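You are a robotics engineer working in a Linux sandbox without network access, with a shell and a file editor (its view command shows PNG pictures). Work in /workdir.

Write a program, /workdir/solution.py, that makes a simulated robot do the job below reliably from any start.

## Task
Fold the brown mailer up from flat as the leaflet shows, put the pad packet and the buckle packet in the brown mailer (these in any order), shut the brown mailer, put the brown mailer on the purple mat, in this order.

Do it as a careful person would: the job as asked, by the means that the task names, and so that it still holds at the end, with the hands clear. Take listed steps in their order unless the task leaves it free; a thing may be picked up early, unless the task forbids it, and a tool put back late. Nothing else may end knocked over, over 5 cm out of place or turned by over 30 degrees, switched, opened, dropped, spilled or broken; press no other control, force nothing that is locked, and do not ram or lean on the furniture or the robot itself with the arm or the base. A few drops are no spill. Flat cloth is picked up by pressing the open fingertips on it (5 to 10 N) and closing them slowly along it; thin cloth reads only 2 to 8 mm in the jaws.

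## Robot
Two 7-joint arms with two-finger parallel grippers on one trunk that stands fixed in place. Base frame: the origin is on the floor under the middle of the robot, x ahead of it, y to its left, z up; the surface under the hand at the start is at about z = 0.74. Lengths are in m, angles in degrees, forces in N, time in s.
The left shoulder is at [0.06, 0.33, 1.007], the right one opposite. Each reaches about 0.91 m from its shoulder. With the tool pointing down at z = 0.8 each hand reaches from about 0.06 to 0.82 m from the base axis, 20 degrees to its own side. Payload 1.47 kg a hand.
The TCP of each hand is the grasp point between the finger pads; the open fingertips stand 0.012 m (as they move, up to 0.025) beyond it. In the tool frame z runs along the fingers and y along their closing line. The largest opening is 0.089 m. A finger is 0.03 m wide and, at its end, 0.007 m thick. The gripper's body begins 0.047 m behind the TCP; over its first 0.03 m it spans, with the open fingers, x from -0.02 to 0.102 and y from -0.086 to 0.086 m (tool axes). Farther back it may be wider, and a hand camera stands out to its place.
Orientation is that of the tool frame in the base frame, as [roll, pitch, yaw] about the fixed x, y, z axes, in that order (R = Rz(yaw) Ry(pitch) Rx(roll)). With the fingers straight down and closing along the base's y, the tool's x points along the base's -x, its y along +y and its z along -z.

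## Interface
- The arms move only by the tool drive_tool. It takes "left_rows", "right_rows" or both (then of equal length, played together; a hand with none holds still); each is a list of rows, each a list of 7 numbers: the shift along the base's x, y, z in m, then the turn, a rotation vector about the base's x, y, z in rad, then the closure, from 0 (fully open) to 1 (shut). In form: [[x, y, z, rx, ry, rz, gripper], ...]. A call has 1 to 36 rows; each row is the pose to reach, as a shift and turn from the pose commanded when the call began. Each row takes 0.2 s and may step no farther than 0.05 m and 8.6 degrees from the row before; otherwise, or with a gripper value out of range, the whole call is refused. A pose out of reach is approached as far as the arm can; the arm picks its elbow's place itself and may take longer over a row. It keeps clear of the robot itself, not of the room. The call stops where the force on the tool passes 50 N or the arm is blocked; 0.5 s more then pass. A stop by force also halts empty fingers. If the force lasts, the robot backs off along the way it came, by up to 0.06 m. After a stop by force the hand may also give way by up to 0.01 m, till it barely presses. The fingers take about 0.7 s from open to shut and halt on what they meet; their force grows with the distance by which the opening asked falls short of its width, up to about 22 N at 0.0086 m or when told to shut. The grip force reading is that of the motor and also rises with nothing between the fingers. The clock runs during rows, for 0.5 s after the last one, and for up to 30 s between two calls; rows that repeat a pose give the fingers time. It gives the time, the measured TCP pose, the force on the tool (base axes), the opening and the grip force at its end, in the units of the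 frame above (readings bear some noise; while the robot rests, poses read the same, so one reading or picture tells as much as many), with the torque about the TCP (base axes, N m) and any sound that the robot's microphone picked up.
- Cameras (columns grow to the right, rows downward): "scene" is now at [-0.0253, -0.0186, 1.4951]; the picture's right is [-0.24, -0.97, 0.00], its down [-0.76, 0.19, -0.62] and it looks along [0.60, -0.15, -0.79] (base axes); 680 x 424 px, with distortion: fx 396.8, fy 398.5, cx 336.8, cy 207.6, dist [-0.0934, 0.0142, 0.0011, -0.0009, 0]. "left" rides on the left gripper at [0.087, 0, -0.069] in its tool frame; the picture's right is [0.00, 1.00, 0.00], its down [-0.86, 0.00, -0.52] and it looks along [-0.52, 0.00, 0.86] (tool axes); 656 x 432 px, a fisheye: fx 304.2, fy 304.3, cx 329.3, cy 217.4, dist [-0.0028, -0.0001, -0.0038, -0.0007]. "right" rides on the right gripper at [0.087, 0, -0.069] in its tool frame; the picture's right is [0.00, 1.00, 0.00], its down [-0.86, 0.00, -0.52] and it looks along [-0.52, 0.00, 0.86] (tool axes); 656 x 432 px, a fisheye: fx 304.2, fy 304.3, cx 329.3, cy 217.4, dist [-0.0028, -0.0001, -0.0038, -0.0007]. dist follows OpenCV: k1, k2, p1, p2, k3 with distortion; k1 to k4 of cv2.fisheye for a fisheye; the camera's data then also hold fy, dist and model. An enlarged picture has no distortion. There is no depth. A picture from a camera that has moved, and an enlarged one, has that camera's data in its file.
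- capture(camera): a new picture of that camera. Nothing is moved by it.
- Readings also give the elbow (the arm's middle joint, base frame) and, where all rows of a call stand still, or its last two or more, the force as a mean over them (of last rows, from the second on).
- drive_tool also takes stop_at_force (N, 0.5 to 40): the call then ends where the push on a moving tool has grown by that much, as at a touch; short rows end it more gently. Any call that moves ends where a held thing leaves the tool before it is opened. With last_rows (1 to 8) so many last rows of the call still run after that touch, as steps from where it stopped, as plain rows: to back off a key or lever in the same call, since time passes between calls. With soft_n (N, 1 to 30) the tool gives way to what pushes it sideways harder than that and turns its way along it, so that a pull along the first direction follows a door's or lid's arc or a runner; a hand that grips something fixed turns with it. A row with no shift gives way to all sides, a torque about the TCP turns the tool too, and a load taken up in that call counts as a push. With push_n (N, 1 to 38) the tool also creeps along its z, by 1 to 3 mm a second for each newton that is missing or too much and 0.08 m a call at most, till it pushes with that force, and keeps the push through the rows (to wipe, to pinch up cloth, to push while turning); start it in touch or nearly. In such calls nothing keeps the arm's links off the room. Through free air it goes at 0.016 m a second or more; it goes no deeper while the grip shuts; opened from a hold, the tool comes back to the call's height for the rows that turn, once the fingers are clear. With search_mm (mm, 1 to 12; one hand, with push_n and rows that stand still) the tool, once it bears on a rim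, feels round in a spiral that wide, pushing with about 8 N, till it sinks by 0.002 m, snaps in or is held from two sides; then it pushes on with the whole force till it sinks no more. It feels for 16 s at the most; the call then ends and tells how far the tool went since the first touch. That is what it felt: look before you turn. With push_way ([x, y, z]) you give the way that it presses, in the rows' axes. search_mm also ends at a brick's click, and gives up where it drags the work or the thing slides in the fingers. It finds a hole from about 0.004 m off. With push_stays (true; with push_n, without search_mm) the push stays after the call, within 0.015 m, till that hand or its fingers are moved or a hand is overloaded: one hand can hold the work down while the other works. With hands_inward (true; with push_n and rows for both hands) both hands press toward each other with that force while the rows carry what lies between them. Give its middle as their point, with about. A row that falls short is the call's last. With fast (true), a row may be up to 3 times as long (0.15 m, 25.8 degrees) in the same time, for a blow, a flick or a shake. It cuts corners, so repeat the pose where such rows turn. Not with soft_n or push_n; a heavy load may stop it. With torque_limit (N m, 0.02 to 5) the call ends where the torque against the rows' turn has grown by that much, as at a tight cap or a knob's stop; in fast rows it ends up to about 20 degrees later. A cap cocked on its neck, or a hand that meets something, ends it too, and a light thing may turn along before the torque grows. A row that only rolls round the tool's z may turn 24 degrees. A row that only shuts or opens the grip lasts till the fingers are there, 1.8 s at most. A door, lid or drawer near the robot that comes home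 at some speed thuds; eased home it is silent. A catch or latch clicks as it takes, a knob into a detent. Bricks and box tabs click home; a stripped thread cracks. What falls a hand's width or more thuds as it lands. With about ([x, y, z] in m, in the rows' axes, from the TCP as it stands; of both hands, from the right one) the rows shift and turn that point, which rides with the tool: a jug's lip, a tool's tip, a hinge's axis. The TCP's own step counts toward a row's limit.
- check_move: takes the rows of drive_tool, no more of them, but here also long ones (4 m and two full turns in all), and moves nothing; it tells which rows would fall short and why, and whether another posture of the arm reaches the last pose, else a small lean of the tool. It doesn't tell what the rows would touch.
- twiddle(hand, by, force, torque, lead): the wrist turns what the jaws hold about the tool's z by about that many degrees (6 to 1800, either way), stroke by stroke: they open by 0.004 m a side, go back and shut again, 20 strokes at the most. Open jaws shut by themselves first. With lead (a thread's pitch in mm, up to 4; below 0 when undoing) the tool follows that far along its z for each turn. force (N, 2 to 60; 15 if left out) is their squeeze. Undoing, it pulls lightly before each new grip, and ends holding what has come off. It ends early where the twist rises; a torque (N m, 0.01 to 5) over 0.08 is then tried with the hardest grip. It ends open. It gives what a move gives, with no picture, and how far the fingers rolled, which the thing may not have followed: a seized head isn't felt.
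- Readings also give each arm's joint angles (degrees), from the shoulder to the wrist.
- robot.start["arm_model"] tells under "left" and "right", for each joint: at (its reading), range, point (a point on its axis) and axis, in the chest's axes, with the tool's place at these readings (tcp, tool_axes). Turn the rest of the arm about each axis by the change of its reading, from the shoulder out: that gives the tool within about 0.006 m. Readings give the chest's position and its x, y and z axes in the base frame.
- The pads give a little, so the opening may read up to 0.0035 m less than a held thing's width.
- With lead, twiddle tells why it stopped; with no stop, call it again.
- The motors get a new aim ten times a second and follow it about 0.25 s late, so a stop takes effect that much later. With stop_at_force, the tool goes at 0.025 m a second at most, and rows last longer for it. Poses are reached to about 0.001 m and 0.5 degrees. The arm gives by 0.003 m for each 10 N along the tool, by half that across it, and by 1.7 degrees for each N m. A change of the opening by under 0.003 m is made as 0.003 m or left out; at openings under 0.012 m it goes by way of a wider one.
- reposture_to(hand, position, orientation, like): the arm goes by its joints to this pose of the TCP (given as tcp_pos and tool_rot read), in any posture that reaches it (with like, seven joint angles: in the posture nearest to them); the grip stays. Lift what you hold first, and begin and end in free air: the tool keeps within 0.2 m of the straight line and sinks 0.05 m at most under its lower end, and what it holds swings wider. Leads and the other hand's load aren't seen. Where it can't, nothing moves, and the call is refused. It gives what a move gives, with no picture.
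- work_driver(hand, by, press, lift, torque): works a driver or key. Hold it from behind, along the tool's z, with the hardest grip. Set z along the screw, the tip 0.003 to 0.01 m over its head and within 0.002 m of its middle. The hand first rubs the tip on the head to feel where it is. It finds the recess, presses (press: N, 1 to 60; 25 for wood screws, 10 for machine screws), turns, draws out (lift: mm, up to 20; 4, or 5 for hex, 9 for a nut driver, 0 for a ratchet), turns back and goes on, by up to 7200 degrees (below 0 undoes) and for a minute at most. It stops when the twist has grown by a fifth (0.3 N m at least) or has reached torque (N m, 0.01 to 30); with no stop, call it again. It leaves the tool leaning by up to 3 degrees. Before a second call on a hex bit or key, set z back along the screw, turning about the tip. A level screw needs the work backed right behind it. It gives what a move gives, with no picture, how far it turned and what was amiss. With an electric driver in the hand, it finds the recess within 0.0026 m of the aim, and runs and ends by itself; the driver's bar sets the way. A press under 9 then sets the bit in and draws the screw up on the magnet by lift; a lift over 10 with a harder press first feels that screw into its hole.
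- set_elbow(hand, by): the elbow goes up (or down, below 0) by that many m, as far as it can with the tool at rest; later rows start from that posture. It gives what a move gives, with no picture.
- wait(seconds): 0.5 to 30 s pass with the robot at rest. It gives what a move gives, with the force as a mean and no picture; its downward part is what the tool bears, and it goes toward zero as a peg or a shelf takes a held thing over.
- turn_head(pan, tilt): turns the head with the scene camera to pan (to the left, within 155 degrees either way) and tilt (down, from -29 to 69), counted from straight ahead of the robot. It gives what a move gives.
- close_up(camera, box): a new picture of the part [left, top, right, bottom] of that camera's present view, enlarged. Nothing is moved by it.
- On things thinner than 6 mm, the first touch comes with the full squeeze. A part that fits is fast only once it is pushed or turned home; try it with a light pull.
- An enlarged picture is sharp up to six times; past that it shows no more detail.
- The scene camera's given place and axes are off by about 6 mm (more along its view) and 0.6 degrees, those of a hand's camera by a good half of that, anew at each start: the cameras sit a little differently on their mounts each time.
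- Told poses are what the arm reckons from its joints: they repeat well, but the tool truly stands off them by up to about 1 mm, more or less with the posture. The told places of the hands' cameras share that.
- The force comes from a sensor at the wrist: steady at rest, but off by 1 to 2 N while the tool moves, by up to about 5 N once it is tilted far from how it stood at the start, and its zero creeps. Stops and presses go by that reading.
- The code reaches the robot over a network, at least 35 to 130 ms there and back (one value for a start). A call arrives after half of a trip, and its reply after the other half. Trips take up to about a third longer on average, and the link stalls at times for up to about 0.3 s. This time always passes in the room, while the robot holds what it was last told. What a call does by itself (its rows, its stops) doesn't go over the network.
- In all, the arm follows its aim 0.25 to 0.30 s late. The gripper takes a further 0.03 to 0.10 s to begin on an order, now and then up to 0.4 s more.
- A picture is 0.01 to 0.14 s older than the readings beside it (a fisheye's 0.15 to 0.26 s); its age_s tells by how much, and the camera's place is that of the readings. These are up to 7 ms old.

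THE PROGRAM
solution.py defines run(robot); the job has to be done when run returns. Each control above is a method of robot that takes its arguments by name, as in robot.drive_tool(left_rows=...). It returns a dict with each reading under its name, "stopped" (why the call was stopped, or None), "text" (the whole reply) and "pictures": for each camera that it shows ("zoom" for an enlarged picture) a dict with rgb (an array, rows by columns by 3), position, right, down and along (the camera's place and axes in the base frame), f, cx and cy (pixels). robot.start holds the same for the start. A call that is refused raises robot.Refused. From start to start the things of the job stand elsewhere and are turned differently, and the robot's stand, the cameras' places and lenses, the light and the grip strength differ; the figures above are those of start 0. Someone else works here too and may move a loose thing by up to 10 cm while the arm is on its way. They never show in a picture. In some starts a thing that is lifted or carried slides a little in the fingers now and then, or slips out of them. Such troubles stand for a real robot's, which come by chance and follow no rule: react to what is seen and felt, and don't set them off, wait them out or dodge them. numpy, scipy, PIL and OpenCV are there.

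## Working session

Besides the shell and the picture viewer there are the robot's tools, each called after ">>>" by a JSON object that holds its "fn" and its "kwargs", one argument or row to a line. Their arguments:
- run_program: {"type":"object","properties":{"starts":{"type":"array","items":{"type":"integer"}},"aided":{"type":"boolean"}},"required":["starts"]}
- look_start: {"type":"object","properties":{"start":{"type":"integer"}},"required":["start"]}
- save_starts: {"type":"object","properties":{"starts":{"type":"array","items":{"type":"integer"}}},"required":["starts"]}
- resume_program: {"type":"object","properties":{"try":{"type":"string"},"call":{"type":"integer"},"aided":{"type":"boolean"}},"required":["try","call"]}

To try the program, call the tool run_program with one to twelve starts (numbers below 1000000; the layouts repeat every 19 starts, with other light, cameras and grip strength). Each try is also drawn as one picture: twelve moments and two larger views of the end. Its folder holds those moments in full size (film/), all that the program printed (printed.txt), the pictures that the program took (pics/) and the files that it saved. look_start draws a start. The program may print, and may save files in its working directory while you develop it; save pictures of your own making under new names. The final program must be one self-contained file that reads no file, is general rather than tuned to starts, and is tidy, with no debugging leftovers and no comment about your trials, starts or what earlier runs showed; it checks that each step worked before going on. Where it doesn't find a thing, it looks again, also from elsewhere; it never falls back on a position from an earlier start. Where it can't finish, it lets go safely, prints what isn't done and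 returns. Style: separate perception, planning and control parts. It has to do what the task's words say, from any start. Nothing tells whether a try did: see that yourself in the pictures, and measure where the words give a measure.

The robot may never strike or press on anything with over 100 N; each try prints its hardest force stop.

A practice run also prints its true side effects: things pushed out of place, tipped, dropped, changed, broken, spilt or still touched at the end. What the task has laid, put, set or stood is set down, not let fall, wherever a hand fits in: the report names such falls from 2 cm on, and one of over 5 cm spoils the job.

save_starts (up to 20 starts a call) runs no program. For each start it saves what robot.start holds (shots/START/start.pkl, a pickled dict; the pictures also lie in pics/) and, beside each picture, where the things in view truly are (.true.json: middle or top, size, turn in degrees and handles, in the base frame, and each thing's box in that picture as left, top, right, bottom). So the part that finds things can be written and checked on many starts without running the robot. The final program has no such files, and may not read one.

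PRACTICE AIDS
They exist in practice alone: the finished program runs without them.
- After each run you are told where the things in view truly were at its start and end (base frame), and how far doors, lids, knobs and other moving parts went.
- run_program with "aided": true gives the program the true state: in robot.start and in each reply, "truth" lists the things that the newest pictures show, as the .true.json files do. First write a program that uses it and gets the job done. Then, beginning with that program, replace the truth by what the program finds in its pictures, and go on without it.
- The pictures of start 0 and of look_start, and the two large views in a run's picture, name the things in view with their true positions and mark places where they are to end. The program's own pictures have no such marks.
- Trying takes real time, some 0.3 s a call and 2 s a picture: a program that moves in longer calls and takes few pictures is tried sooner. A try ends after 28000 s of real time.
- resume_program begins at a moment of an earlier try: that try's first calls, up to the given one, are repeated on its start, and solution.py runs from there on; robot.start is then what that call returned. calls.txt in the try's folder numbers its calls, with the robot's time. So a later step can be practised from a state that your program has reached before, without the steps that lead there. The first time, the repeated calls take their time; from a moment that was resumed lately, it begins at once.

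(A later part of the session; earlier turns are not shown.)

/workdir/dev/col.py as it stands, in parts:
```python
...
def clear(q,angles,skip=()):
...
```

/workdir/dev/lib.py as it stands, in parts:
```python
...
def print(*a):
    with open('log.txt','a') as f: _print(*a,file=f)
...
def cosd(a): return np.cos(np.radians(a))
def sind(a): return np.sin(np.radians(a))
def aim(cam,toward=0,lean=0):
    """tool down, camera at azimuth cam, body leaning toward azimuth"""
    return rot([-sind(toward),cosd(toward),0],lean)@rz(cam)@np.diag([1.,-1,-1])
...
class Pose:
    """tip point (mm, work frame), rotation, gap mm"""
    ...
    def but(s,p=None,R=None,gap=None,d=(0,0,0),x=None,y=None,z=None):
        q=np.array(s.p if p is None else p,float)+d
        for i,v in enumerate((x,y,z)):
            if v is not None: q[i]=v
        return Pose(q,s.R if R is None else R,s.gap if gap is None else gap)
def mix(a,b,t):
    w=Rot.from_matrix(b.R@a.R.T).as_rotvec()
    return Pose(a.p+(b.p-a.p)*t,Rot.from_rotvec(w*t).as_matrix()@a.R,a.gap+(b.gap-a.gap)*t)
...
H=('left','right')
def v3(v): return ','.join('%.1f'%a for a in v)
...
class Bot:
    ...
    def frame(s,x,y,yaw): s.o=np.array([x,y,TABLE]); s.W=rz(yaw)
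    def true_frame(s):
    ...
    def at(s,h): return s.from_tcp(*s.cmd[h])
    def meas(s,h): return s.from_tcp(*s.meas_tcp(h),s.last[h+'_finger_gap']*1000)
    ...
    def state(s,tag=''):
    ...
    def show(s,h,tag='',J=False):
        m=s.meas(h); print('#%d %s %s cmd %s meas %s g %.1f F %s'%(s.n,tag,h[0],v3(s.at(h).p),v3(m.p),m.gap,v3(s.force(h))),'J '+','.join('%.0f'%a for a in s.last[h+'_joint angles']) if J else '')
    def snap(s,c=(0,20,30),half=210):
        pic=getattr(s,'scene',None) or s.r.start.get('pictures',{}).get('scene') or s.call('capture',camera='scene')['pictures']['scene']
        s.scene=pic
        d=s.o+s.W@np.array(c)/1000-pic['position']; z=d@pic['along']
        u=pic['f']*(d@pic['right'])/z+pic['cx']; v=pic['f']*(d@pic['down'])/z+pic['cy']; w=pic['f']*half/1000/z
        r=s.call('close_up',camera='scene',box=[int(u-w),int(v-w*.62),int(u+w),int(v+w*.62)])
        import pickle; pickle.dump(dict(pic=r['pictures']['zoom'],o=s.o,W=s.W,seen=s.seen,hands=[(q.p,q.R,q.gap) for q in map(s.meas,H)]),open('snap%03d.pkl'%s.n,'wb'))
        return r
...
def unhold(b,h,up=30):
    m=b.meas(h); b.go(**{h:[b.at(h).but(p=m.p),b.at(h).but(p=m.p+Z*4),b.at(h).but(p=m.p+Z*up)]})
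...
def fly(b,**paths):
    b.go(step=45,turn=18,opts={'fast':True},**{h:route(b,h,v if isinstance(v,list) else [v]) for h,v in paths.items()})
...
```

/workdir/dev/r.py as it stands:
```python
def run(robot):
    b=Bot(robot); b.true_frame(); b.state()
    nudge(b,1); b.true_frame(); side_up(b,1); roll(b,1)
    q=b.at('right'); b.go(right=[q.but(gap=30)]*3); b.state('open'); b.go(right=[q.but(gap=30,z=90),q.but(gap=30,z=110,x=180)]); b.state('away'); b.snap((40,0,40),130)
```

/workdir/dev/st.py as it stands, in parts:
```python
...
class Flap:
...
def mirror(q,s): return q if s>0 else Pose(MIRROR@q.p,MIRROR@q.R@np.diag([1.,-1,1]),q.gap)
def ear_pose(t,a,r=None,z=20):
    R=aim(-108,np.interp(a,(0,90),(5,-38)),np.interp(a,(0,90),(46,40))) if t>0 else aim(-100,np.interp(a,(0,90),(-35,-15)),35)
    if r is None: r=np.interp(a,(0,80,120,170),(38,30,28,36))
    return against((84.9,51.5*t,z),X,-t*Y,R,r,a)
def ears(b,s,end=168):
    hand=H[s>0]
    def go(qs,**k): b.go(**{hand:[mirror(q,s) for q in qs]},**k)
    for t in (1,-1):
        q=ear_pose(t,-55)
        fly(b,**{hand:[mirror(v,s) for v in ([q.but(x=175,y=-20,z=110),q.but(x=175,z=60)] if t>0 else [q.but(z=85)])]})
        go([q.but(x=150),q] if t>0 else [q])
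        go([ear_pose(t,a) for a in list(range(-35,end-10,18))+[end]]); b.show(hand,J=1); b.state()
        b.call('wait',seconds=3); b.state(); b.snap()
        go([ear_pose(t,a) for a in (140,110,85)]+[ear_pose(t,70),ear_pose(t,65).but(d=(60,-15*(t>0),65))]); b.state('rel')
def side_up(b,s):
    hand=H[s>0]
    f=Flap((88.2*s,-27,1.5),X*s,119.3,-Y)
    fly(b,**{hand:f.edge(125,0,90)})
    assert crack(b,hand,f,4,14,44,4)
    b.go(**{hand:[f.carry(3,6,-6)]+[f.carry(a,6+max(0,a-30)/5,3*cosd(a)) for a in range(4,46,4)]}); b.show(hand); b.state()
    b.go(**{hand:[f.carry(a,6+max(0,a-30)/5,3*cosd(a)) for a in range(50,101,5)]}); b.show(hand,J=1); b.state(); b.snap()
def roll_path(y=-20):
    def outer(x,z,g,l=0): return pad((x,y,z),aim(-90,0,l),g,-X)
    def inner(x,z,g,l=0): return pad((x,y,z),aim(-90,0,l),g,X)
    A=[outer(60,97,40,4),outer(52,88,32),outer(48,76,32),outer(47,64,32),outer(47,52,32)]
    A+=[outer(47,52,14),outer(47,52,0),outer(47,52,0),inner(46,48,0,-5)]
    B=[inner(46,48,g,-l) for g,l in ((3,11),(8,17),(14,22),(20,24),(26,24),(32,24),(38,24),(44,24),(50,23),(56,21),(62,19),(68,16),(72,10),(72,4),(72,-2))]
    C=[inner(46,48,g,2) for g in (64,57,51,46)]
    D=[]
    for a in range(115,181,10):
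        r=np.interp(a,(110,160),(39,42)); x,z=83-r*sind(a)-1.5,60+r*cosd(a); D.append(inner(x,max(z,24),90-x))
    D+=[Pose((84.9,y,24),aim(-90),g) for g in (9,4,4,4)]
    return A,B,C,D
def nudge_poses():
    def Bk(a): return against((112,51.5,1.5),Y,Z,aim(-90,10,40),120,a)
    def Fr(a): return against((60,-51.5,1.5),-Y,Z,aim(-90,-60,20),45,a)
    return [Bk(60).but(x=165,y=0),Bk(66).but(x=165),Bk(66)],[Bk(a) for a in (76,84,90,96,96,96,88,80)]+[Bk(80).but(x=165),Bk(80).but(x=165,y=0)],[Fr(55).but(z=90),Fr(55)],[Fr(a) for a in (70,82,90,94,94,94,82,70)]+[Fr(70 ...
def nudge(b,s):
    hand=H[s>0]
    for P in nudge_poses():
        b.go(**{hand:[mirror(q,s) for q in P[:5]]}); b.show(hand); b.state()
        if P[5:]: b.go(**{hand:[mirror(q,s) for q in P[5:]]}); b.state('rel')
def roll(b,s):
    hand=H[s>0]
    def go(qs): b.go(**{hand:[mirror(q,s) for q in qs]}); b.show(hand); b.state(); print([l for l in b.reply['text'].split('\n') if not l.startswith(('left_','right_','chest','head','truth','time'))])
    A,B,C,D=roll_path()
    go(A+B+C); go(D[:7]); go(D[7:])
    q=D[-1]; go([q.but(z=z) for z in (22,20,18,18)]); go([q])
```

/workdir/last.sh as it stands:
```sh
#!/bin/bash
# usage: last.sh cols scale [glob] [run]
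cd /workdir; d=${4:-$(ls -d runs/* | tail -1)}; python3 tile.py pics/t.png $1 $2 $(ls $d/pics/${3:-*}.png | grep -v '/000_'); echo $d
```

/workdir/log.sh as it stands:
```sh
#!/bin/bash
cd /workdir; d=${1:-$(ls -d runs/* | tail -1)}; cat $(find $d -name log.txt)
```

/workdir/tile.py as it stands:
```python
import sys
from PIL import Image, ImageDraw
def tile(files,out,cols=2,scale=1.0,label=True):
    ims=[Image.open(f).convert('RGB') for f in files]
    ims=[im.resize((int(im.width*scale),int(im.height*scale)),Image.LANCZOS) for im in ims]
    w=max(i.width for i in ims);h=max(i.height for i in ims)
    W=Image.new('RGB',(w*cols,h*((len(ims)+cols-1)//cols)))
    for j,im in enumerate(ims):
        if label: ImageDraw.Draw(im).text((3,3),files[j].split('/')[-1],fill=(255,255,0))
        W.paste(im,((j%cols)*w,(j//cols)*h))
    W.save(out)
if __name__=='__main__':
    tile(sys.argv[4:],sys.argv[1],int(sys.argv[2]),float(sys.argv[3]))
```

View /workdir/runs/035_start10/film.png

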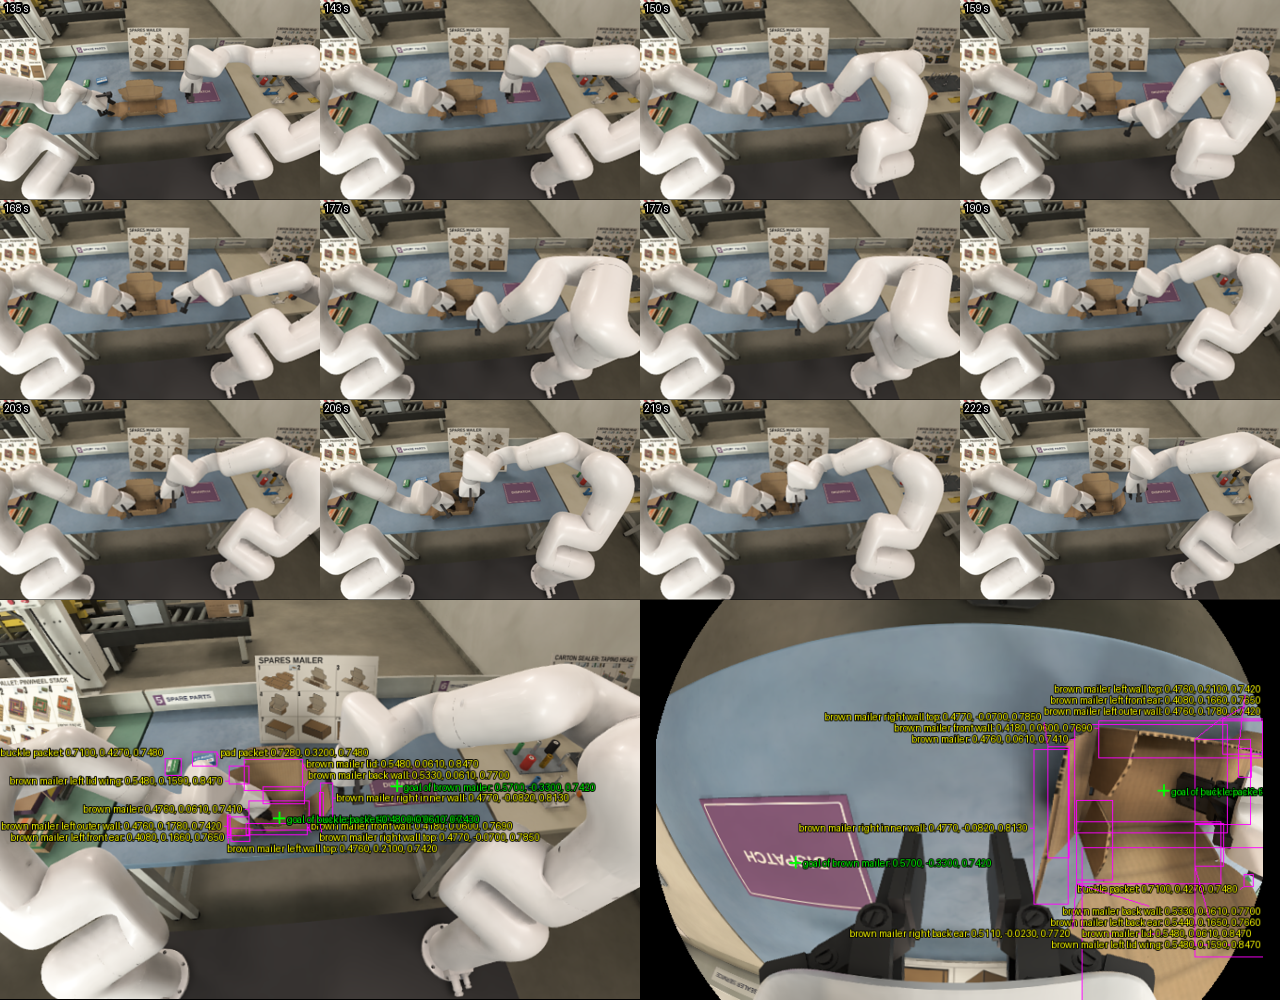

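```bash
cd /workdir/dev; sed -i 's/(76,84,90,96,96,96,88,80)/(76,83,87,90,90,90,86,80)/; s/(70,82,90,94,94,94,82,70)/(70,80,86,90,90,90,82,70)/' st.py; sed -i "s/'truth','time'))\])/'truth','time','right j','left j'))])/" st.py; ./mk st.py r.py
```

```text
(no output)
```

>>> {"fn": "resume_program", "kwargs": {
  "try": "030_start10",
  "call": 86,
  "aided": true
}}

```text
start 10: the program ran to its end; ended at 224 s after 27 calls; force stops 0; side effects: spares box is still touched; picture: runs/036_start10/film.png
truly, at the start (base frame, m): brown mailer middle [0.483, 0.019, 0.741], turned -103.0 degrees; pad packet middle [0.728, 0.32, 0.748], turned -75.0 degrees; brown mailer inside top [0.486, 0.018, 0.743], turned -103.0 degrees; buckle packet middle [0.71, 0.427, 0.748], turned -177.0 degrees; purple mat top [0.57, -0.35, 0.742], turned -90.0 degrees; brown mailer right wall top middle [0.449, -0.126, 0.741], turned to -0.0 degrees (shut 90.0, open 0.0); brown mailer right outer wall middle [0.456, -0.095, 0.741], turned to -0.0 degrees (shut 90.0, open 0.0); brown mailer right inner wall middle [0.441, -0.156, 0.741], turned to -0.0 degrees (shut 90.0, open 0.0); brown mailer right front ear middle [0.382, -0.068, 0.741], turned to -0.0 degrees (shut 90.0, open 0.0); brown mailer right back ear middle [0.535, -0.104, 0.741], turned to 0.0 degrees (shut 90.0, open 0.0); brown mailer front wall middle [0.405, 0.037, 0.741], turned to 0.0 degrees (shut 90.0, open 0.0); brown mailer back wall middle [0.561, 0.0, 0.741], turned to -0.0 degrees (shut 90.0, open 0.0); brown mailer right lid wing middle [0.615, -0.113, 0.741], turned to 0.0 degrees (shut 90.0, open 0.0); lamp box middle [0.46, 0.771, 0.761], turned -3.0 degrees; brown mailer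 lid middle [0.637, -0.017, 0.741], turned to -0.0 degrees (shut 90.0, open 0.0); pad box middle [0.46, 0.859, 0.756], turned -2.0 degrees
truly, at the end (base frame, m): brown mailer middle [0.477, 0.039, 0.741], turned -91.0 degrees; pad packet middle [0.728, 0.32, 0.748], turned -75.0 degrees; brown mailer inside top [0.481, 0.039, 0.743], turned -91.0 degrees; buckle packet middle [0.71, 0.427, 0.748], turned -177.0 degrees; purple mat top [0.57, -0.35, 0.742], turned -90.0 degrees; brown mailer left outer wall middle [0.479, 0.156, 0.742], turned to 0.1 degrees (shut 90.0, open 0.0); brown mailer front wall middle [0.426, 0.04, 0.77], turned to 90.5 degrees (shut 90.0, open 0.0); brown mailer left front ear middle [0.415, 0.144, 0.769], turned to -33.9 degrees (shut 90.0, open 0.0); brown mailer back wall middle [0.529, 0.039, 0.77], turned to 89.2 degrees (shut 90.0, open 0.0); brown mailer left back ear middle [0.543, 0.142, 0.768], turned to -32.5 degrees (shut 90.0, open 0.0); brown mailer left wall top middle [0.48, 0.188, 0.742], turned to -0.2 degrees (shut 90.0, open 0.0); brown mailer right wall top middle [0.476, -0.084, 0.789], turned to 54.7 degrees (shut 90.0, open 0.0); brown mailer right inner wall middle [0.476, -0.06, 0.807], turned to 41.6 degrees (shut 90.0, open 0.0); brown mailer left lid wing middle [0.531, 0.136, 0.849], turned to -1.0 degrees (shut 90.0, open 0.0); brown mailer right lid wing middle [0.528, -0.059, 0.849], turned to 0.6 degrees (shut 90.0, open 0.0); brown mailer lid middle [0.53, 0.039, 0.848], turned to 0.9 degrees (shut 90.0, open 0.0)
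truly, parts that move: brown mailer right wall top turns from 90 (shut) to 0 (open) degrees: -0 at the start, -0 to 94.1 on the way, 54.7 at the end; brown mailer right outer wall turns from 90 (shut) to 0 (open) degrees: -0 at the start, -0 to 88.9 on the way, 88.8 at the end; brown mailer right inner wall turns from 90 (shut) to 0 (open) degrees: -0 at the start, -0 to 75.5 on the way, 41.6 at the end; brown mailer right front ear turns from 90 (shut) to 0 (open) degrees: -0 at the start, -0 to 92.9 on the way, 89.4 at the end; brown mailer right back ear turns from 90 (shut) to 0 (open) degrees: 0 at the start, 0 to 92.3 on the way, 89.4 at the end; brown mailer front wall turns from 90 (shut) to 0 (open) degrees: 0 at the start, 0 to 91.5 on the way, 90.5 at the end; brown mailer back wall turns from 90 (shut) to 0 (open) degrees: -0 at the start, -0 to 89.3 on the way, 89.2 at the end; brown mailer right lid wing turns from 90 (shut) to 0 (open) degrees: 0 at the start, 0 to 0.6 on the way, 0.6 at the end
```

```bash
cd /workdir; ./log.sh | cut -c1-260; ./last.sh 2 0.8 '*zoom'
```

```text
frame 0.4773 0.0396 -90.59
#0 : F=82 B=78 lid=1 LFe=-34 LBe=-33 RFe=93 Lw=-1 | box -0.4,-0.3,1.0 yaw -91 tilt 0
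#1  r cmd 112.0,116.6,103.9 meas 112.0,116.8,103.3 g 0.0 F 0.1,0.7,0.1 
#1 : RBe=92 | box -0.4,-0.3,1.0 yaw -91 tilt 0
#2  r cmd 112.0,67.8,121.5 meas 111.9,68.0,121.5 g 0.0 F 0.2,0.9,0.2 
#2 : B=89 | box -0.4,-0.3,1.0 yaw -91 tilt 0
#3 rel: Ro=1 | box -0.4,-0.3,1.0 yaw -91 tilt 0
#4  r cmd 60.0,-91.5,28.5 meas 60.4,-91.0,28.2 g 0.0 F 0.3,0.5,0.4 
#4 : Ro=0 | box -0.4,-0.3,1.0 yaw -91 tilt 0
#5  r cmd 60.0,-66.7,46.5 meas 60.2,-66.4,46.0 g 0.0 F 0.3,0.1,0.3 
#5 : F=92 | box -0.4,-0.3,1.0 yaw -91 tilt 0
#6 rel: F=91 | box -0.4,-0.3,1.0 yaw -91 tilt 0
frame 0.4774 0.0398 -90.69
#9 edge r cmd 174.1,-27.0,2.2 meas 176.3,-25.9,4.2 g 61.2 F 3.5,-0.4,6.0 J -40,31,60,136,-41,32,-127
#10 pre: Rt=1 Ri=1 | box -0.2,-0.4,1.0 yaw -91 tilt 0
#11 a 11 it 5.6 N 4.7: Ro=5 Rt=6 Ri=6 | box -0.2,-0.4,1.0 yaw -91 tilt 0
#12 a 22 it 6.3 N 3.5: Ro=11 Rt=12 Ri=11 | box -0.2,-0.4,1.0 yaw -91 tilt 0
#13 a 33 it 7.5 N 3.5: Ro=17 Rt=17 Ri=14 | box -0.2,-0.4,1.0 yaw -91 tilt 0
#14 a 44 it 8.8 N 3.1: Ro=27 Rt=21 | box -0.2,-0.4,1.0 yaw -91 tilt 0
#15 cracked: Ro=10 Rt=7 Ri=1 | box -0.2,-0.4,1.0 yaw -91 tilt 0
#16  r cmd 142.1,-27.0,78.2 meas 142.4,-26.9,78.1 g 60.7 F 1.9,-0.6,0.5 
#16 : Ro=29 Rt=18 Ri=10 | box -0.2,-0.4,1.0 yaw -91 tilt 0
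#17  r cmd 37.3,-27.0,103.1 meas 38.0,-27.0,102.6 g 60.7 F 2.2,-0.5,0.0 J -24,30,68,119,-30,48,-120
#17 : Ro=90 Ri=9 | box -0.2,-0.4,1.0 yaw -91 tilt 0
#20  r cmd 69.0,-20.0,47.2 meas 69.3,-20.0,46.9 g 46.0 F 0.8,0.2,2.0 
#20 : RFe=91 Ro=86 Rt=94 Ri=16 | box -0.2,-0.4,1.0 yaw -91 tilt 0
[]
#21  r cmd 83.9,-20.0,24.0 meas 79.7,-19.3,25.6 g 19.6 F -5.0,1.3,4.0 
#21 : RFe=89 RBe=89 Ro=89 Rt=92 Ri=70 | box -0.2,-0.4,1.0 yaw -91 tilt 0
[]
#22  r cmd 84.9,-20.0,24.0 meas 80.1,-19.4,25.6 g 19.2 F -5.8,1.7,4.5 
#22 : Rt=90 Ri=74 | box -0.2,-0.4,1.0 yaw -91 tilt 0
[]
#23  r cmd 84.9,-20.0,18.0 meas 80.3,-19.6,25.5 g 18.7 F 0.7,-3.9,19.4 
#23 : Ri=75 | box -0.2,-0.4,1.0 yaw -91 tilt 0
[]
#24  r cmd 84.9,-20.0,24.0 meas 80.4,-19.6,25.5 g 18.7 F -4.1,0.9,5.5 
#24 : Rt=89 Ri=76 | box -0.2,-0.4,1.0 yaw -91 tilt 0
[]
#25 open: Ri=73 | box -0.2,-0.4,1.0 yaw -91 tilt 0
#26 away: Ro=51 Rt=55 Ri=42 | box 0.8,-0.4,1.0 yaw -91 tilt 0
runs/036_start10
```

View /workdir/pics/t.png

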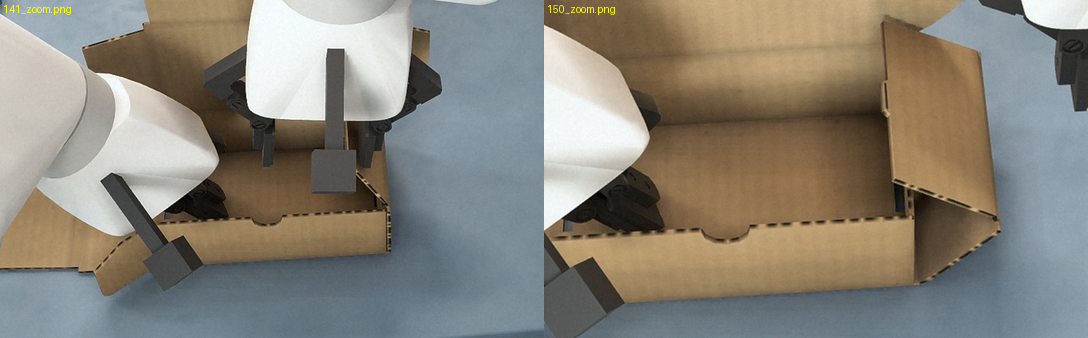

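```bash
cd /workdir/dev; python3 - <<'EOF'
s=open('st.py').read()
a=s.index("    D=[]\n"); c=s.index("    return A,B,C,D")
s=s[:a]+'''    D=[]
    for a,r,xo in ((115,42,90),(125,45,90),(135,48,91),(145,48,93),(153,46,95),(160,43,96),(166,40,97),(171,38,98),(176,36,98),(180,35,98),(184,35,98)):
        x,z=83-r*sind(a)-1.5,60+r*cosd(a); D.append(inner(x,z,xo-x))
    D+=[Pose((84.9,y,25),aim(-90),g) for g in (9,4,4,4)]
'''+s[c:]
open('st.py','w').write(s)
EOF
cat > r.py <<'EOF'
def run(robot):
    b=Bot(robot); b.frame(0.4774,0.0398,-90.69); b.state()
    A,B,C,D=roll_path()
    for P in (D[:4],D[4:6],D[6:8],D[8:10],D[10:11],D[11:]):
        b.go(right=P); b.show('right'); b.state()
    q=D[-1]; b.go(right=[q.but(z=z) for z in (22,20,18,18)]); b.show('right'); b.state()
    b.go(right=[q]+[q.but(gap=30)]*3); b.state('open'); b.go(right=[q.but(gap=30,z=90),q.but(gap=30,z=110,x=180)]); b.state('away'); b.snap((40,0,40),130)
EOF
./mk st.py r.py
```

```text
(no output)
```

>>> {"fn": "resume_program", "kwargs": {
  "try": "036_start10",
  "call": 106,
  "aided": true
}}

```text
start 10: the program ran to its end; ended at 227 s after 11 calls; force stops 1, the hardest at 50 N; side effects: spares box is still touched; picture: runs/037_start10/film.png
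truly, at the start (base frame, m): brown mailer middle [0.483, 0.019, 0.741], turned -103.0 degrees; pad packet middle [0.728, 0.32, 0.748], turned -75.0 degrees; brown mailer inside top [0.486, 0.018, 0.743], turned -103.0 degrees; buckle packet middle [0.71, 0.427, 0.748], turned -177.0 degrees; purple mat top [0.57, -0.35, 0.742], turned -90.0 degrees; brown mailer right wall top middle [0.449, -0.126, 0.741], turned to -0.0 degrees (shut 90.0, open 0.0); brown mailer right outer wall middle [0.456, -0.095, 0.741], turned to -0.0 degrees (shut 90.0, open 0.0); brown mailer right inner wall middle [0.441, -0.156, 0.741], turned to -0.0 degrees (shut 90.0, open 0.0); brown mailer right front ear middle [0.382, -0.068, 0.741], turned to -0.0 degrees (shut 90.0, open 0.0); brown mailer right back ear middle [0.535, -0.104, 0.741], turned to 0.0 degrees (shut 90.0, open 0.0); brown mailer front wall middle [0.405, 0.037, 0.741], turned to 0.0 degrees (shut 90.0, open 0.0); brown mailer back wall middle [0.561, 0.0, 0.741], turned to -0.0 degrees (shut 90.0, open 0.0); brown mailer right lid wing middle [0.615, -0.113, 0.741], turned to 0.0 degrees (shut 90.0, open 0.0); lamp box middle [0.46, 0.771, 0.761], turned -3.0 degrees; brown mailer lid middle [0.637, -0.017, 0.741], turned to -0.0 degrees (shut 90.0, open 0.0); pad box middle [0.46, 0.859, 0.756], turned -2.0 degrees
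truly, at the end (base frame, m): brown mailer middle [0.478, 0.031, 0.741], turned -91.0 degrees; pad packet middle [0.728, 0.32, 0.748], turned -75.0 degrees; brown mailer inside top [0.482, 0.031, 0.743], turned -91.0 degrees; buckle packet middle [0.71, 0.427, 0.748], turned -177.0 degrees; purple mat top [0.57, -0.35, 0.742], turned -90.0 degrees; brown mailer left outer wall middle [0.479, 0.148, 0.742], turned to 0.6 degrees (shut 90.0, open 0.0); brown mailer left front ear middle [0.415, 0.135, 0.769], turned to -33.9 degrees (shut 90.0, open 0.0); brown mailer front wall middle [0.427, 0.032, 0.77], turned to 90.5 degrees (shut 90.0, open 0.0); brown mailer left back ear middle [0.543, 0.134, 0.768], turned to -32.5 degrees (shut 90.0, open 0.0); brown mailer back wall middle [0.53, 0.031, 0.77], turned to 89.2 degrees (shut 90.0, open 0.0); brown mailer left wall top middle [0.48, 0.18, 0.742], turned to -0.1 degrees (shut 90.0, open 0.0); brown mailer right wall top middle [0.477, -0.092, 0.789], turned to 56.4 degrees (shut 90.0, open 0.0); brown mailer right inner wall middle [0.477, -0.067, 0.806], turned to 43.9 degrees (shut 90.0, open 0.0); brown mailer right lid wing middle [0.529, -0.067, 0.849], turned to 0.6 degrees (shut 90.0, open 0.0); brown mailer left lid wing middle [0.532, 0.128, 0.849], turned to -1.0 degrees (shut 90.0, open 0.0); brown mailer lid middle [0.531, 0.031, 0.848], turned to 0.8 degrees (shut 90.0, open 0.0)
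truly, parts that move: brown mailer right wall top turns from 90 (shut) to 0 (open) degrees: -0 at the start, -0 to 99.3 on the way, 56.4 at the end; brown mailer right outer wall turns from 90 (shut) to 0 (open) degrees: -0 at the start, -0 to 90.4 on the way, 88.1 at the end; brown mailer right inner wall turns from 90 (shut) to 0 (open) degrees: -0 at the start, -0 to 82.1 on the way, 43.9 at the end; brown mailer right front ear turns from 90 (shut) to 0 (open) degrees: -0 at the start, -0 to 92.9 on the way, 89.3 at the end; brown mailer right back ear turns from 90 (shut) to 0 (open) degrees: 0 at the start, 0 to 92.3 on the way, 89.5 at the end; brown mailer front wall turns from 90 (shut) to 0 (open) degrees: 0 at the start, 0 to 91.5 on the way, 90.5 at the end; brown mailer back wall turns from 90 (shut) to 0 (open) degrees: -0 at the start, -0 to 89.3 on the way, 89.2 at the end; brown mailer right lid wing turns from 90 (shut) to 0 (open) degrees: 0 at the start, 0 to 0.6 on the way, 0.6 at the end
```

```bash
cd /workdir; ./log.sh | cut -c1-260; ./last.sh 2 0.8 '*zoom'
```

```text
#0 : F=91 B=89 LFe=-34 LBe=-32 RFe=91 RBe=92 Ro=86 Rt=94 Ri=16 | box -0.2,-0.4,1.0 yaw -91 tilt 0
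#1  r cmd 73.5,-20.0,20.7 meas 72.3,-20.6,21.0 g 38.9 F -1.2,-0.3,1.7 
#1 : Ro=90 Rt=99 Ri=43 | box -0.2,-0.4,1.0 yaw -91 tilt 0
#2  r cmd 81.4,-20.0,19.6 meas 79.9,-19.9,19.1 g 29.3 F -2.9,0.1,-0.3 
#2 : RFe=90 RBe=90 Ri=60 | box -0.2,-0.4,1.0 yaw -91 tilt 0
   #3 STOPPED stopped in row 2 (left hand): the force on the tool passed its limit at 50 N (the readings are from after the stop); the commanded pose is now the measured one
#3  r cmd 82.2,-19.9,22.1 meas 82.2,-19.9,22.2 g 22.8 F 0.5,0.5,1.0 
#3 : RFe=89 RBe=89 Ro=89 Rt=98 Ri=61 | box 3.8,0.6,1.0 yaw -91 tilt 0
#4  r cmd 89.8,-20.0,25.0 meas 87.4,-20.0,24.2 g 20.8 F -2.3,0.4,-0.7 
#4 : Rt=92 Ri=71 | box 7.8,0.7,3.0 yaw -90 tilt 1
#5  r cmd 91.0,-20.0,25.1 meas 88.2,-20.4,24.9 g 19.9 F -2.8,0.7,-0.4 
#5 : Lo=1 Rt=89 Ri=75 | box 8.8,0.7,3.0 yaw -91 tilt 1
#6  r cmd 84.9,-20.0,25.0 meas 85.9,-19.5,24.3 g 19.2 F 4.0,-0.5,2.3 
#6 : Rt=87 Ri=78 | box 5.8,0.7,2.0 yaw -91 tilt 1
#7  r cmd 84.9,-20.0,18.0 meas 85.5,-19.5,22.1 g 18.7 F 6.1,-2.9,12.9 
#7 : Rt=83 Ri=82 | box 4.8,0.7,1.0 yaw -90 tilt 0
#8 open: Ro=88 Rt=84 Ri=68 | box 5.8,0.7,1.0 yaw -91 tilt 0
#9 away: Ro=51 Rt=56 Ri=44 Lw=-1 | box 8.8,0.7,1.0 yaw -91 tilt 0
runs/037_start10
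```

View /workdir/pics/t.png

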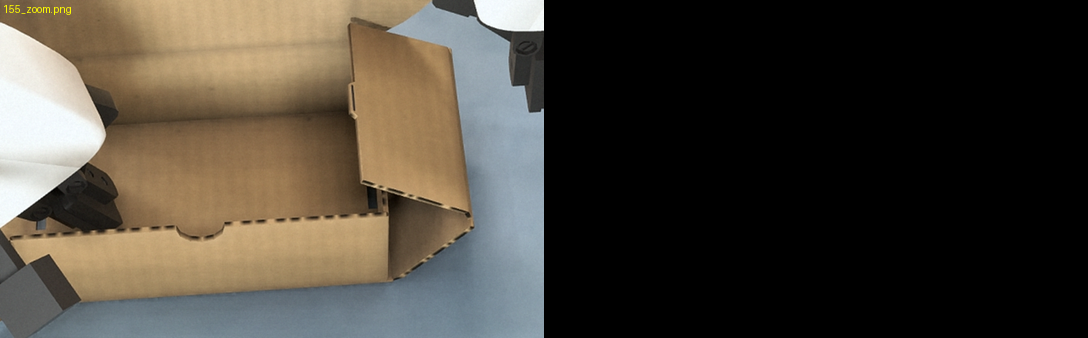

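```bash
cd /workdir; python3 - <<'EOF'
import json
for r,ns in (('037',range(1,6)),('033',range(10,18))):
  for l in open('/workdir/runs/%s_start10/cal.jsonl'%r):
    d=json.loads(l)
    if d[0] in ns and d[1]=='left': print(r,d[0],d[4:])
EOF
```

```text
037 1 [[0.4714, 0.0944, 0.7649], [-151.4, 0.5, -160.2], [-0.7, 0.5, 17.4], [-0.13, 0.06, -0.04], [-31.4, 30.8, 51.5, 144.1, -5.9, -1.0, -142.1]]
037 2 [[0.4714, 0.0943, 0.7649], [-151.4, 0.5, -160.2], [-0.9, 0.5, 17.7], [-0.12, 0.05, -0.06], [-31.4, 30.8, 51.5, 144.1, -5.9, -1.0, -142.1]]
037 4 [[0.4719, 0.0924, 0.766], [-151.1, 0.4, -160.3], [-0.5, -1.8, 3.2], [-0.06, 0.01, 0.01], [-31.6, 31.0, 51.9, 144.0, -6.1, -1.0, -142.0]]
037 5 [[0.4719, 0.0923, 0.7661], [-151.1, 0.4, -160.3], [-0.2, -1.8, 3.6], [-0.07, 0.05, -0.01], [-31.7, 31.0, 51.9, 144.0, -6.1, -1.0, -142.0]]
033 10 [[0.4714, 0.0942, 0.7649], [-151.3, 0.5, -160.2], [-0.6, 0.5, 17.5], [-0.13, 0.08, -0.02], [-31.4, 30.8, 51.5, 144.1, -5.9, -1.0, -142.2]]
033 12 [[0.4714, 0.0942, 0.7649], [-151.3, 0.5, -160.2], [-1.0, 0.3, 17.7], [-0.13, 0.05, -0.02], [-31.4, 30.8, 51.5, 144.1, -5.9, -1.0, -142.2]]
033 13 [[0.4714, 0.0942, 0.7649], [-151.3, 0.5, -160.2], [-0.6, -0.1, 17.3], [-0.15, 0.07, -0.03], [-31.4, 30.8, 51.5, 144.1, -5.9, -1.0, -142.2]]
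033 14 [[0.4715, 0.0936, 0.7647], [-151.2, 0.5, -160.2], [-0.8, -0.8, 17.2], [-0.19, 0.03, 0.02], [-31.3, 30.9, 51.5, 144.1, -5.9, -1.2, -142.1]]
033 16 [[0.471, 0.093, 0.7648], [-151.2, 0.4, -160.3], [-0.6, -1.8, 17.2], [-0.17, 0.05, 0.0], [-31.3, 31.0, 51.5, 144.1, -5.9, -1.2, -142.2]]
033 17 [[0.471, 0.0921, 0.7648], [-151.2, 0.4, -160.4], [-0.5, -3.4, 16.3], [-0.23, 0.06, -0.02], [-31.2, 31.0, 51.5, 144.0, -5.9, -1.1, -142.2]]
```

```bash
cd /workdir/dev; python3 - <<'EOF'
s=open('st.py').read()
a=s.index("    D=[]\n"); c=s.index("    return A,B,C,D")
s=s[:a]+'''    D=[]
    for a,r,xo in ((115,42,90),(125,44,90),(135,46,91),(145,46,92),(153,45,92),(160,43,92),(166,41,92),(171,39,92),(176,37,91)):
        x,z=83-r*sind(a)-1.5,60+r*cosd(a); D.append(inner(x,z,xo-x))
    D+=[Pose((84.9,y,24),aim(-90),g) for g in (8,0,0,0)]
'''+s[c:]
s=s[:s.index('def roll(b,s)')]+'''def roll(b,s,again=False):
    hand=H[s>0]
    def go(qs):
        assert b.go(**{hand:[mirror(q,s) for q in qs]}); b.show(hand); b.state()
    A,B,C,D=roll_path()
    if again: A=[Pose((x,-20,z),aim(-90),0) for x,z in ((135,100),(125,74),(105,72),(90,71),(75,70),(62,67),(52,61),(47,52))]+A[-1:]; go(A[:5]); A=A[5:]
    go(A+B+C); go(D[:9]); go(D[9:])
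def press(b,s):
    hand=H[s>0]; q=b.at(hand)
    b.go(**{hand:[q.but(z=z) for z in (21,18,15,12,12)]}); b.show(hand); b.state('pressed')
    b.go(**{hand:[q.but(z=b.meas(hand).p[2]-6)]})
def let_go(b,s):
    hand=H[s>0]; q=b.at(hand).but(z=b.meas(hand).p[2])
    b.go(**{hand:[q]+[q.but(gap=30)]*3+[q.but(gap=30,z=95),q.but(gap=30,z=110,x=150*s)]}); b.state('away')
'''
open('st.py','w').write(s)
EOF
cat > r.py <<'EOF'
def run(robot):
    b=Bot(robot); b.true_frame(); b.state()
    unhold(b,'left',75); b.go(left=b.at('left').but(x=-150,y=-30,z=110))
    ears(b,-1); b.true_frame(); b.show('right'); side_up(b,-1); roll(b,-1); let_go(b,-1); b.snap()
EOF
./mk st.py r.py
```

```text
(no output)
```

>>> {"fn": "resume_program", "kwargs": {
  "try": "034_start10",
  "call": 113,
  "aided": true
}}

```text
start 10: the program ran to its end; ended at 267 s after 28 calls; force stops 0; side effects: spares box right side is still touched; spares box right inner is still touched; spares box left inner is still touched; picture: runs/038_start10/film.png
truly, at the start (base frame, m): brown mailer middle [0.483, 0.019, 0.741], turned -103.0 degrees; pad packet middle [0.728, 0.32, 0.748], turned -75.0 degrees; brown mailer inside top [0.486, 0.018, 0.743], turned -103.0 degrees; buckle packet middle [0.71, 0.427, 0.748], turned -177.0 degrees; purple mat top [0.57, -0.35, 0.742], turned -90.0 degrees; brown mailer right wall top middle [0.449, -0.126, 0.741], turned to -0.0 degrees (shut 90.0, open 0.0); brown mailer right outer wall middle [0.456, -0.095, 0.741], turned to -0.0 degrees (shut 90.0, open 0.0); brown mailer right inner wall middle [0.441, -0.156, 0.741], turned to -0.0 degrees (shut 90.0, open 0.0); brown mailer right front ear middle [0.382, -0.068, 0.741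], turned to -0.0 degrees (shut 90.0, open 0.0); brown mailer right back ear middle [0.535, -0.104, 0.741], turned to 0.0 degrees (shut 90.0, open 0.0); brown mailer front wall middle [0.405, 0.037, 0.741], turned to 0.0 degrees (shut 90.0, open 0.0); brown mailer back wall middle [0.561, 0.0, 0.741], turned to -0.0 degrees (shut 90.0, open 0.0); brown mailer right lid wing middle [0.615, -0.113, 0.741], turned to 0.0 degrees (shut 90.0, open 0.0); lamp box middle [0.46, 0.771, 0.761], turned -3.0 degrees; brown mailer lid middle [0.637, -0.017, 0.741], turned to -0.0 degrees (shut 90.0, open 0.0); pad box middle [0.46, 0.859, 0.756], turned -2.0 degrees
truly, at the end (base frame, m): brown mailer middle [0.479, 0.042, 0.741], turned -91.0 degrees; pad packet middle [0.728, 0.32, 0.748], turned -75.0 degrees; brown mailer inside top [0.483, 0.042, 0.743], turned -91.0 degrees; buckle packet middle [0.71, 0.427, 0.748], turned -177.0 degrees; purple mat top [0.57, -0.35, 0.742], turned -90.0 degrees; brown mailer right wall top middle [0.478, -0.043, 0.799], turned to 75.8 degrees (shut 90.0, open 0.0); brown mailer right front ear middle [0.445, -0.043, 0.771], turned to 89.4 degrees (shut 90.0, open 0.0); brown mailer right inner wall middle [0.478, -0.04, 0.772], turned to 104.4 degrees (shut 90.0, open 0.0); brown mailer right outer wall middle [0.478, -0.046, 0.77], turned to 89.7 degrees (shut 90.0, open 0.0); brown mailer left inner wall middle [0.48, 0.101, 0.791], turned to 26.3 degrees (shut 90.0, open 0.0); brown mailer left wall top middle [0.48, 0.131, 0.799], turned to 85.4 degrees (shut 90.0, open 0.0); brown mailer right back ear middle [0.511, -0.044, 0.771], turned to 89.4 degrees (shut 90.0, open 0.0); brown mailer left front ear middle [0.448, 0.128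, 0.771], turned to 88.6 degrees (shut 90.0, open 0.0); brown mailer left outer wall middle [0.481, 0.132, 0.77], turned to 86.0 degrees (shut 90.0, open 0.0); brown mailer front wall middle [0.424, 0.043, 0.769], turned to 82.6 degrees (shut 90.0, open 0.0); brown mailer back wall middle [0.535, 0.041, 0.77], turned to 82.2 degrees (shut 90.0, open 0.0)
truly, parts that move: brown mailer right wall top turns from 90 (shut) to 0 (open) degrees: -0 at the start, -0 to 78.3 on the way, 75.8 at the end; brown mailer right outer wall turns from 90 (shut) to 0 (open) degrees: -0 at the start, -0 to 91.4 on the way, 89.7 at the end; brown mailer right inner wall turns from 90 (shut) to 0 (open) degrees: -0 at the start, -0 to 110.4 on the way, 104.4 at the end; brown mailer right front ear turns from 90 (shut) to 0 (open) degrees: -0 at the start, -0 to 99 on the way, 89.4 at the end; brown mailer right back ear turns from 90 (shut) to 0 (open) degrees: 0 at the start, 0 to 98.3 on the way, 89.4 at the end; brown mailer front wall turns from 90 (shut) to 0 (open) degrees: 0 at the start, 0 to 82.6 on the way, 82.6 at the end; brown mailer back wall turns from 90 (shut) to 0 (open) degrees: -0 at the start, -0 to 82.2 on the way, 82.2 at the end; brown mailer right lid wing turns from 90 (shut) to 0 (open) degrees: 0 at the start, 0 to 0.4 on the way, 0.4 at the end
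```

```bash
cd /workdir; ./log.sh | cut -c1-260; ./last.sh 2 0.8 '*zoom'
```

```text
frame 0.4776 0.0396 -90.91
#0 : F=82 B=81 LFe=-34 LBe=-32 RFe=90 RBe=90 Ro=90 Rt=70 Ri=110 | box -0.4,0.4,1.0 yaw -91 tilt 0
#5  l cmd -53.0,29.9,20.0 meas -52.8,29.8,19.8 g 0.0 F 0.1,0.2,0.1 J -31,34,46,148,-15,-21,-144
#5 : LBe=-41 Rt=72 Ri=108 Lw=-1 | box -1.4,0.4,2.0 yaw -91 tilt 0
#6 :  | box -1.4,0.4,1.0 yaw -91 tilt 0
#9 rel: Lo=1 | box -1.4,0.4,1.0 yaw -91 tilt 0
#12  l cmd -53.5,-27.6,20.0 meas -53.8,-27.2,20.0 g 0.0 F -0.7,0.5,0.0 J -60,54,66,142,-72,13,-109
#12 : LFe=165 Lo=0 Rt=73 Ri=107 | box -1.4,1.4,1.0 yaw -91 tilt 0
#13 :  | box -1.4,1.4,2.0 yaw -91 tilt 0
#15 rel: LFe=95 | box -2.4,1.3,2.0 yaw -91 tilt 0
frame 0.4789 0.0417 -90.77
#15  r cmd 86.6,-19.5,26.3 meas 84.8,-18.4,26.0 g 9.2 F 2.6,-1.6,17.4 
#18 edge l cmd -174.1,-27.0,2.2 meas -176.4,-25.0,4.2 g 61.2 F -4.3,-0.4,5.1 J -65,47,74,138,-61,45,-127
#19 pre: B=83 Lt=1 Li=1 Rt=74 Ri=106 | box -0.3,0.1,2.0 yaw -91 tilt 0
#20 a 11 it 5.1 N 4.8: Lo=5 Lt=7 Li=7 | box -0.3,0.1,1.0 yaw -91 tilt 0
#21 a 22 it 5.7 N 3.3: Lo=12 Lt=12 Li=11 | box -0.3,0.1,2.0 yaw -91 tilt 0
#22 a 33 it 7.0 N 1.9: Lo=20 Lt=15 Li=14 | box -0.3,0.1,2.0 yaw -91 tilt 0
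#23 a 44 it 9.0 N 2.4: Lo=28 Lt=20 Li=14 | box -0.3,0.1,1.0 yaw -91 tilt 0
#24 cracked: Lo=10 Lt=7 Li=1 | box -0.3,0.1,2.0 yaw -91 tilt 0
#25  l cmd -142.1,-27.0,78.2 meas -142.3,-26.6,78.2 g 60.4 F -1.1,-0.8,0.2 
#25 : Lo=30 Lt=17 Li=9 Rt=75 Ri=106 | box -0.3,0.1,2.0 yaw -91 tilt 0
#26  l cmd -37.3,-27.0,103.1 meas -37.8,-26.2,103.3 g 60.4 F -1.4,-0.2,0.5 J -50,41,86,127,-45,54,-119
#26 : lid=1 Lo=89 Lt=20 Li=12 | box -0.3,0.1,2.0 yaw -91 tilt 0
   #28 LAG left 27.813587080867737 14.102184209744738 ['time: 267.2', 'left hand out of reach, approached as far as the arm can: row 11 (row 11: the arm would meet the other arm; short by 0.0 m and 5.0 degrees)', "left joints allow a turn about the tool's z of
File "solution.py", line 332, in run | File "solution.py", line 321, in roll | File "solution.py", line 318, in go | File "solution.py", line 121, in go | RuntimeError: lag | 
runs/038_start10
```

View /workdir/pics/t.png

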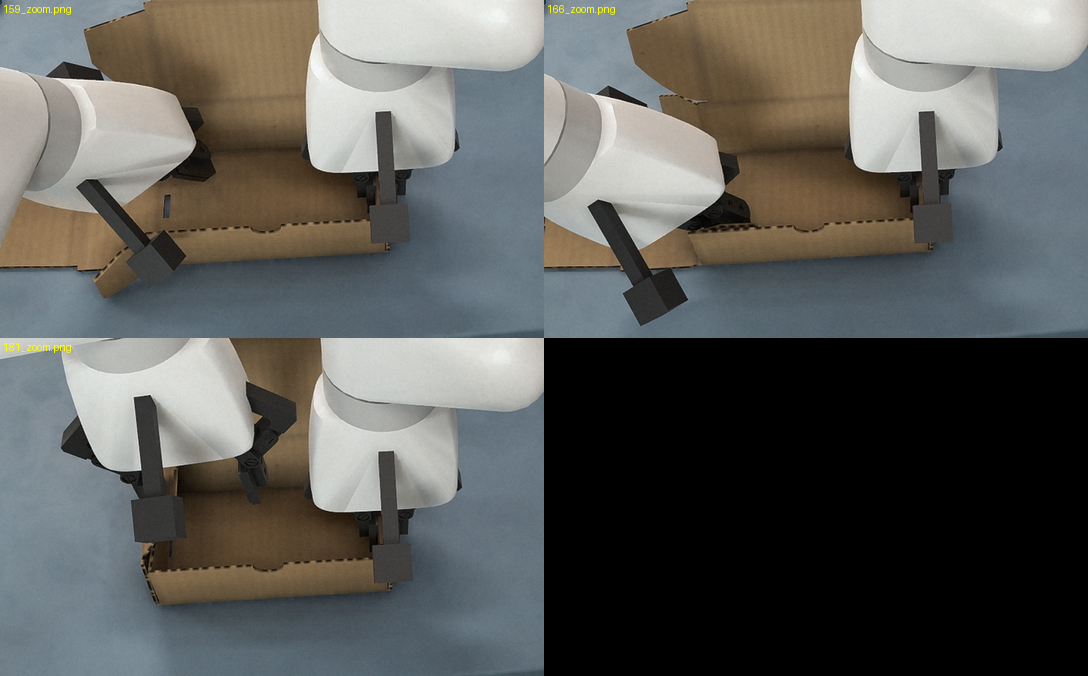

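```bash
cd /workdir/dev; cat > e5.py <<'EOF'
exec(open('/workdir/dev/col.py').read())
def along(P,n=6): return [mix(a,c,t) for a,c in zip(P,P[1:]) for t in np.linspace(0,1,n)]
for t in (1,-1):
  for a0,r0 in ((-55,38),(-65,45),(-70,50),(-75,42)):
    q=ear_pose(t,a0,r0); P=[q.but(x=185,y=-20,z=110),q.but(x=185,z=60),q.but(x=150),q] if t>0 else [q.but(z=85),q]
    print(t,a0,r0,v3(q.p),['%.0f %s %s'%min(clear(v,dict(F=w,B=w,RFe=-36,RBe=-36 if t>0 else 90)) for v in along(P)) for w in (77,85,93)])
for t in (1,-1):
  for w in (78,92):
    print(t,w,['%.0f %s %s'%clear(ear_pose(t,a),dict(F=w,B=w,RFe=-36 if t>0 else a,RBe=a if t>0 else 90),skip=('RBe' if t>0 else 'RFe',)) for a in (-35,0,30,60,90,120,165)])
EOF
python3 e5.py
```

```text
1 -55 38 95.0,90.8,20.0 ['-5 RBe fing-1', '-5 RBe fing1', '-3 RBe fing-1']
1 -65 45 92.5,97.6,20.0 ['-5 RBe fing-1', '-1 RBe fing-1', '2 RBe fing-1']
1 -70 50 91.1,102.5,20.0 ['-0 RBe fing-1', '3 RBe fing-1', '3 Rw cam']
1 -75 42 85.4,94.8,20.0 ['-5 RBe fing-1', '-3 RBe fing-1', '-0 RBe fing-1']
-1 -55 38 92.7,-92.4,20.0 ['1 RFe fing-1', '5 RFe fing-1', '8 RFe fing-1']
-1 -65 45 89.3,-99.1,20.0 ['6 RFe fing-1', '11 RFe fing-1', '14 RFe fing-1']
-1 -70 50 87.4,-103.8,20.0 ['10 RFe fing-1', '15 RFe fing-1', '17 RFe fing-1']
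-1 -75 42 81.4,-95.9,20.0 ['8 RFe fing-1', '12 RFe fing-1', '15 RFe fing-1']
1 78 ['8 RBe link-1', '6 Rw shell', '8 Ro fing-1', '8 Ro fing-1', '7 Ro fing-1', '6 floor fing-1', '6 RFe cam']
1 92 ['3 RBe link-1', '11 Ro fing-1', '5 Rw shell', '5 Rw shell', '7 Ro fing-1', '6 floor fing-1', '3 Rw plug']
-1 78 ['9 RFe link1', '11 RFe link1', '9 Ro fing-1', '8 Ro fing-1', '9 Ro fing-1', '9 floor fing-1', '9 F fing-1']
-1 92 ['10 RFe link-1', '12 Ro fing-1', '9 Ro fing-1', '8 Ro fing-1', '7 RBe fing1', '7 RBe fing-1', '1 F fing-1']
```

```bash
cd /workdir/dev; python3 - <<'EOF'
s=open('st.py').read()
s=s.replace("""        q=ear_pose(t,-55)
        fly(b,**{hand:[mirror(v,s) for v in ([q.but(x=175,y=-20,z=110),q.but(x=175,z=60)] if t>0 else [q.but(z=85)])]})
        go([q.but(x=150),q] if t>0 else [q])""","""        q=ear_pose(t,-55).but(x=104,y=113*t)
        fly(b,**{hand:[mirror(v,s) for v in ([q.but(x=175,y=-20,z=110),q.but(x=175,z=60)] if t>0 else [q.but(z=85)])]})
        go([q.but(x=150),q] if t>0 else [q])""")
a=s.index("    A+=[outer(47,52,14)"); c=s.index("    D=[]\n")
s=s[:a]+'''    A+=[outer(47,52,14),outer(47,52,0),outer(47,52,0),inner(44,56,0),inner(43,60,0,-2)]
    B=[inner(43,60,g,-l) for g,l in ((3,2),(8,3),(14,3),(20,4),(26,5),(32,5),(38,6),(44,6),(50,6),(56,6),(62,6),(68,6),(74,5),(78,3))]+[inner(44,54,78),inner(46,48,76,2)]
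    C=[inner(46,48,g,2) for g in (69,62,56,51,46)]
'''+s[c:]
s=s.replace("(52,61),(47,52))]+A[-1:]","(52,63))]+A[-1:]")
open('st.py','w').write(s)
EOF
cat > e5.py <<'EOF'
exec(open('/workdir/dev/col.py').read())
def along(P,n=6): return [mix(a,c,t) for a,c in zip(P,P[1:]) for t in np.linspace(0,1,n)]
for t in (1,-1):
    q=ear_pose(t,-55).but(x=104,y=113*t); P=[q.but(x=175,y=-20,z=110),q.but(x=175,z=60),q.but(x=150),q] if t>0 else [q.but(z=85),q]
    print(t,v3(q.p),['%.0f %s %s'%min(clear(v,dict(F=w,B=w,RFe=-36,RBe=-36 if t>0 else 90)) for v in along(P)) for w in (77,85,93)])
EOF
python3 e5.py
cat > r.py <<'EOF'
def run(robot):
    b=Bot(robot); b.true_frame(); b.state()
    unhold(b,'left',75); b.go(left=b.at('left').but(x=-150,y=-30,z=110))
    ears(b,-1); b.true_frame(); b.show('right'); side_up(b,-1); roll(b,-1); let_go(b,-1); b.snap()
EOF
./mk st.py r.py
```

```text
1 104.0,113.0,20.0 ['8 RBe fing-1', '11 RBe fing-1', '10 Rw cam']
-1 104.0,-113.0,20.0 ['10 RFe fing-1', '14 RFe fing-1', '16 RFe fing-1']
```

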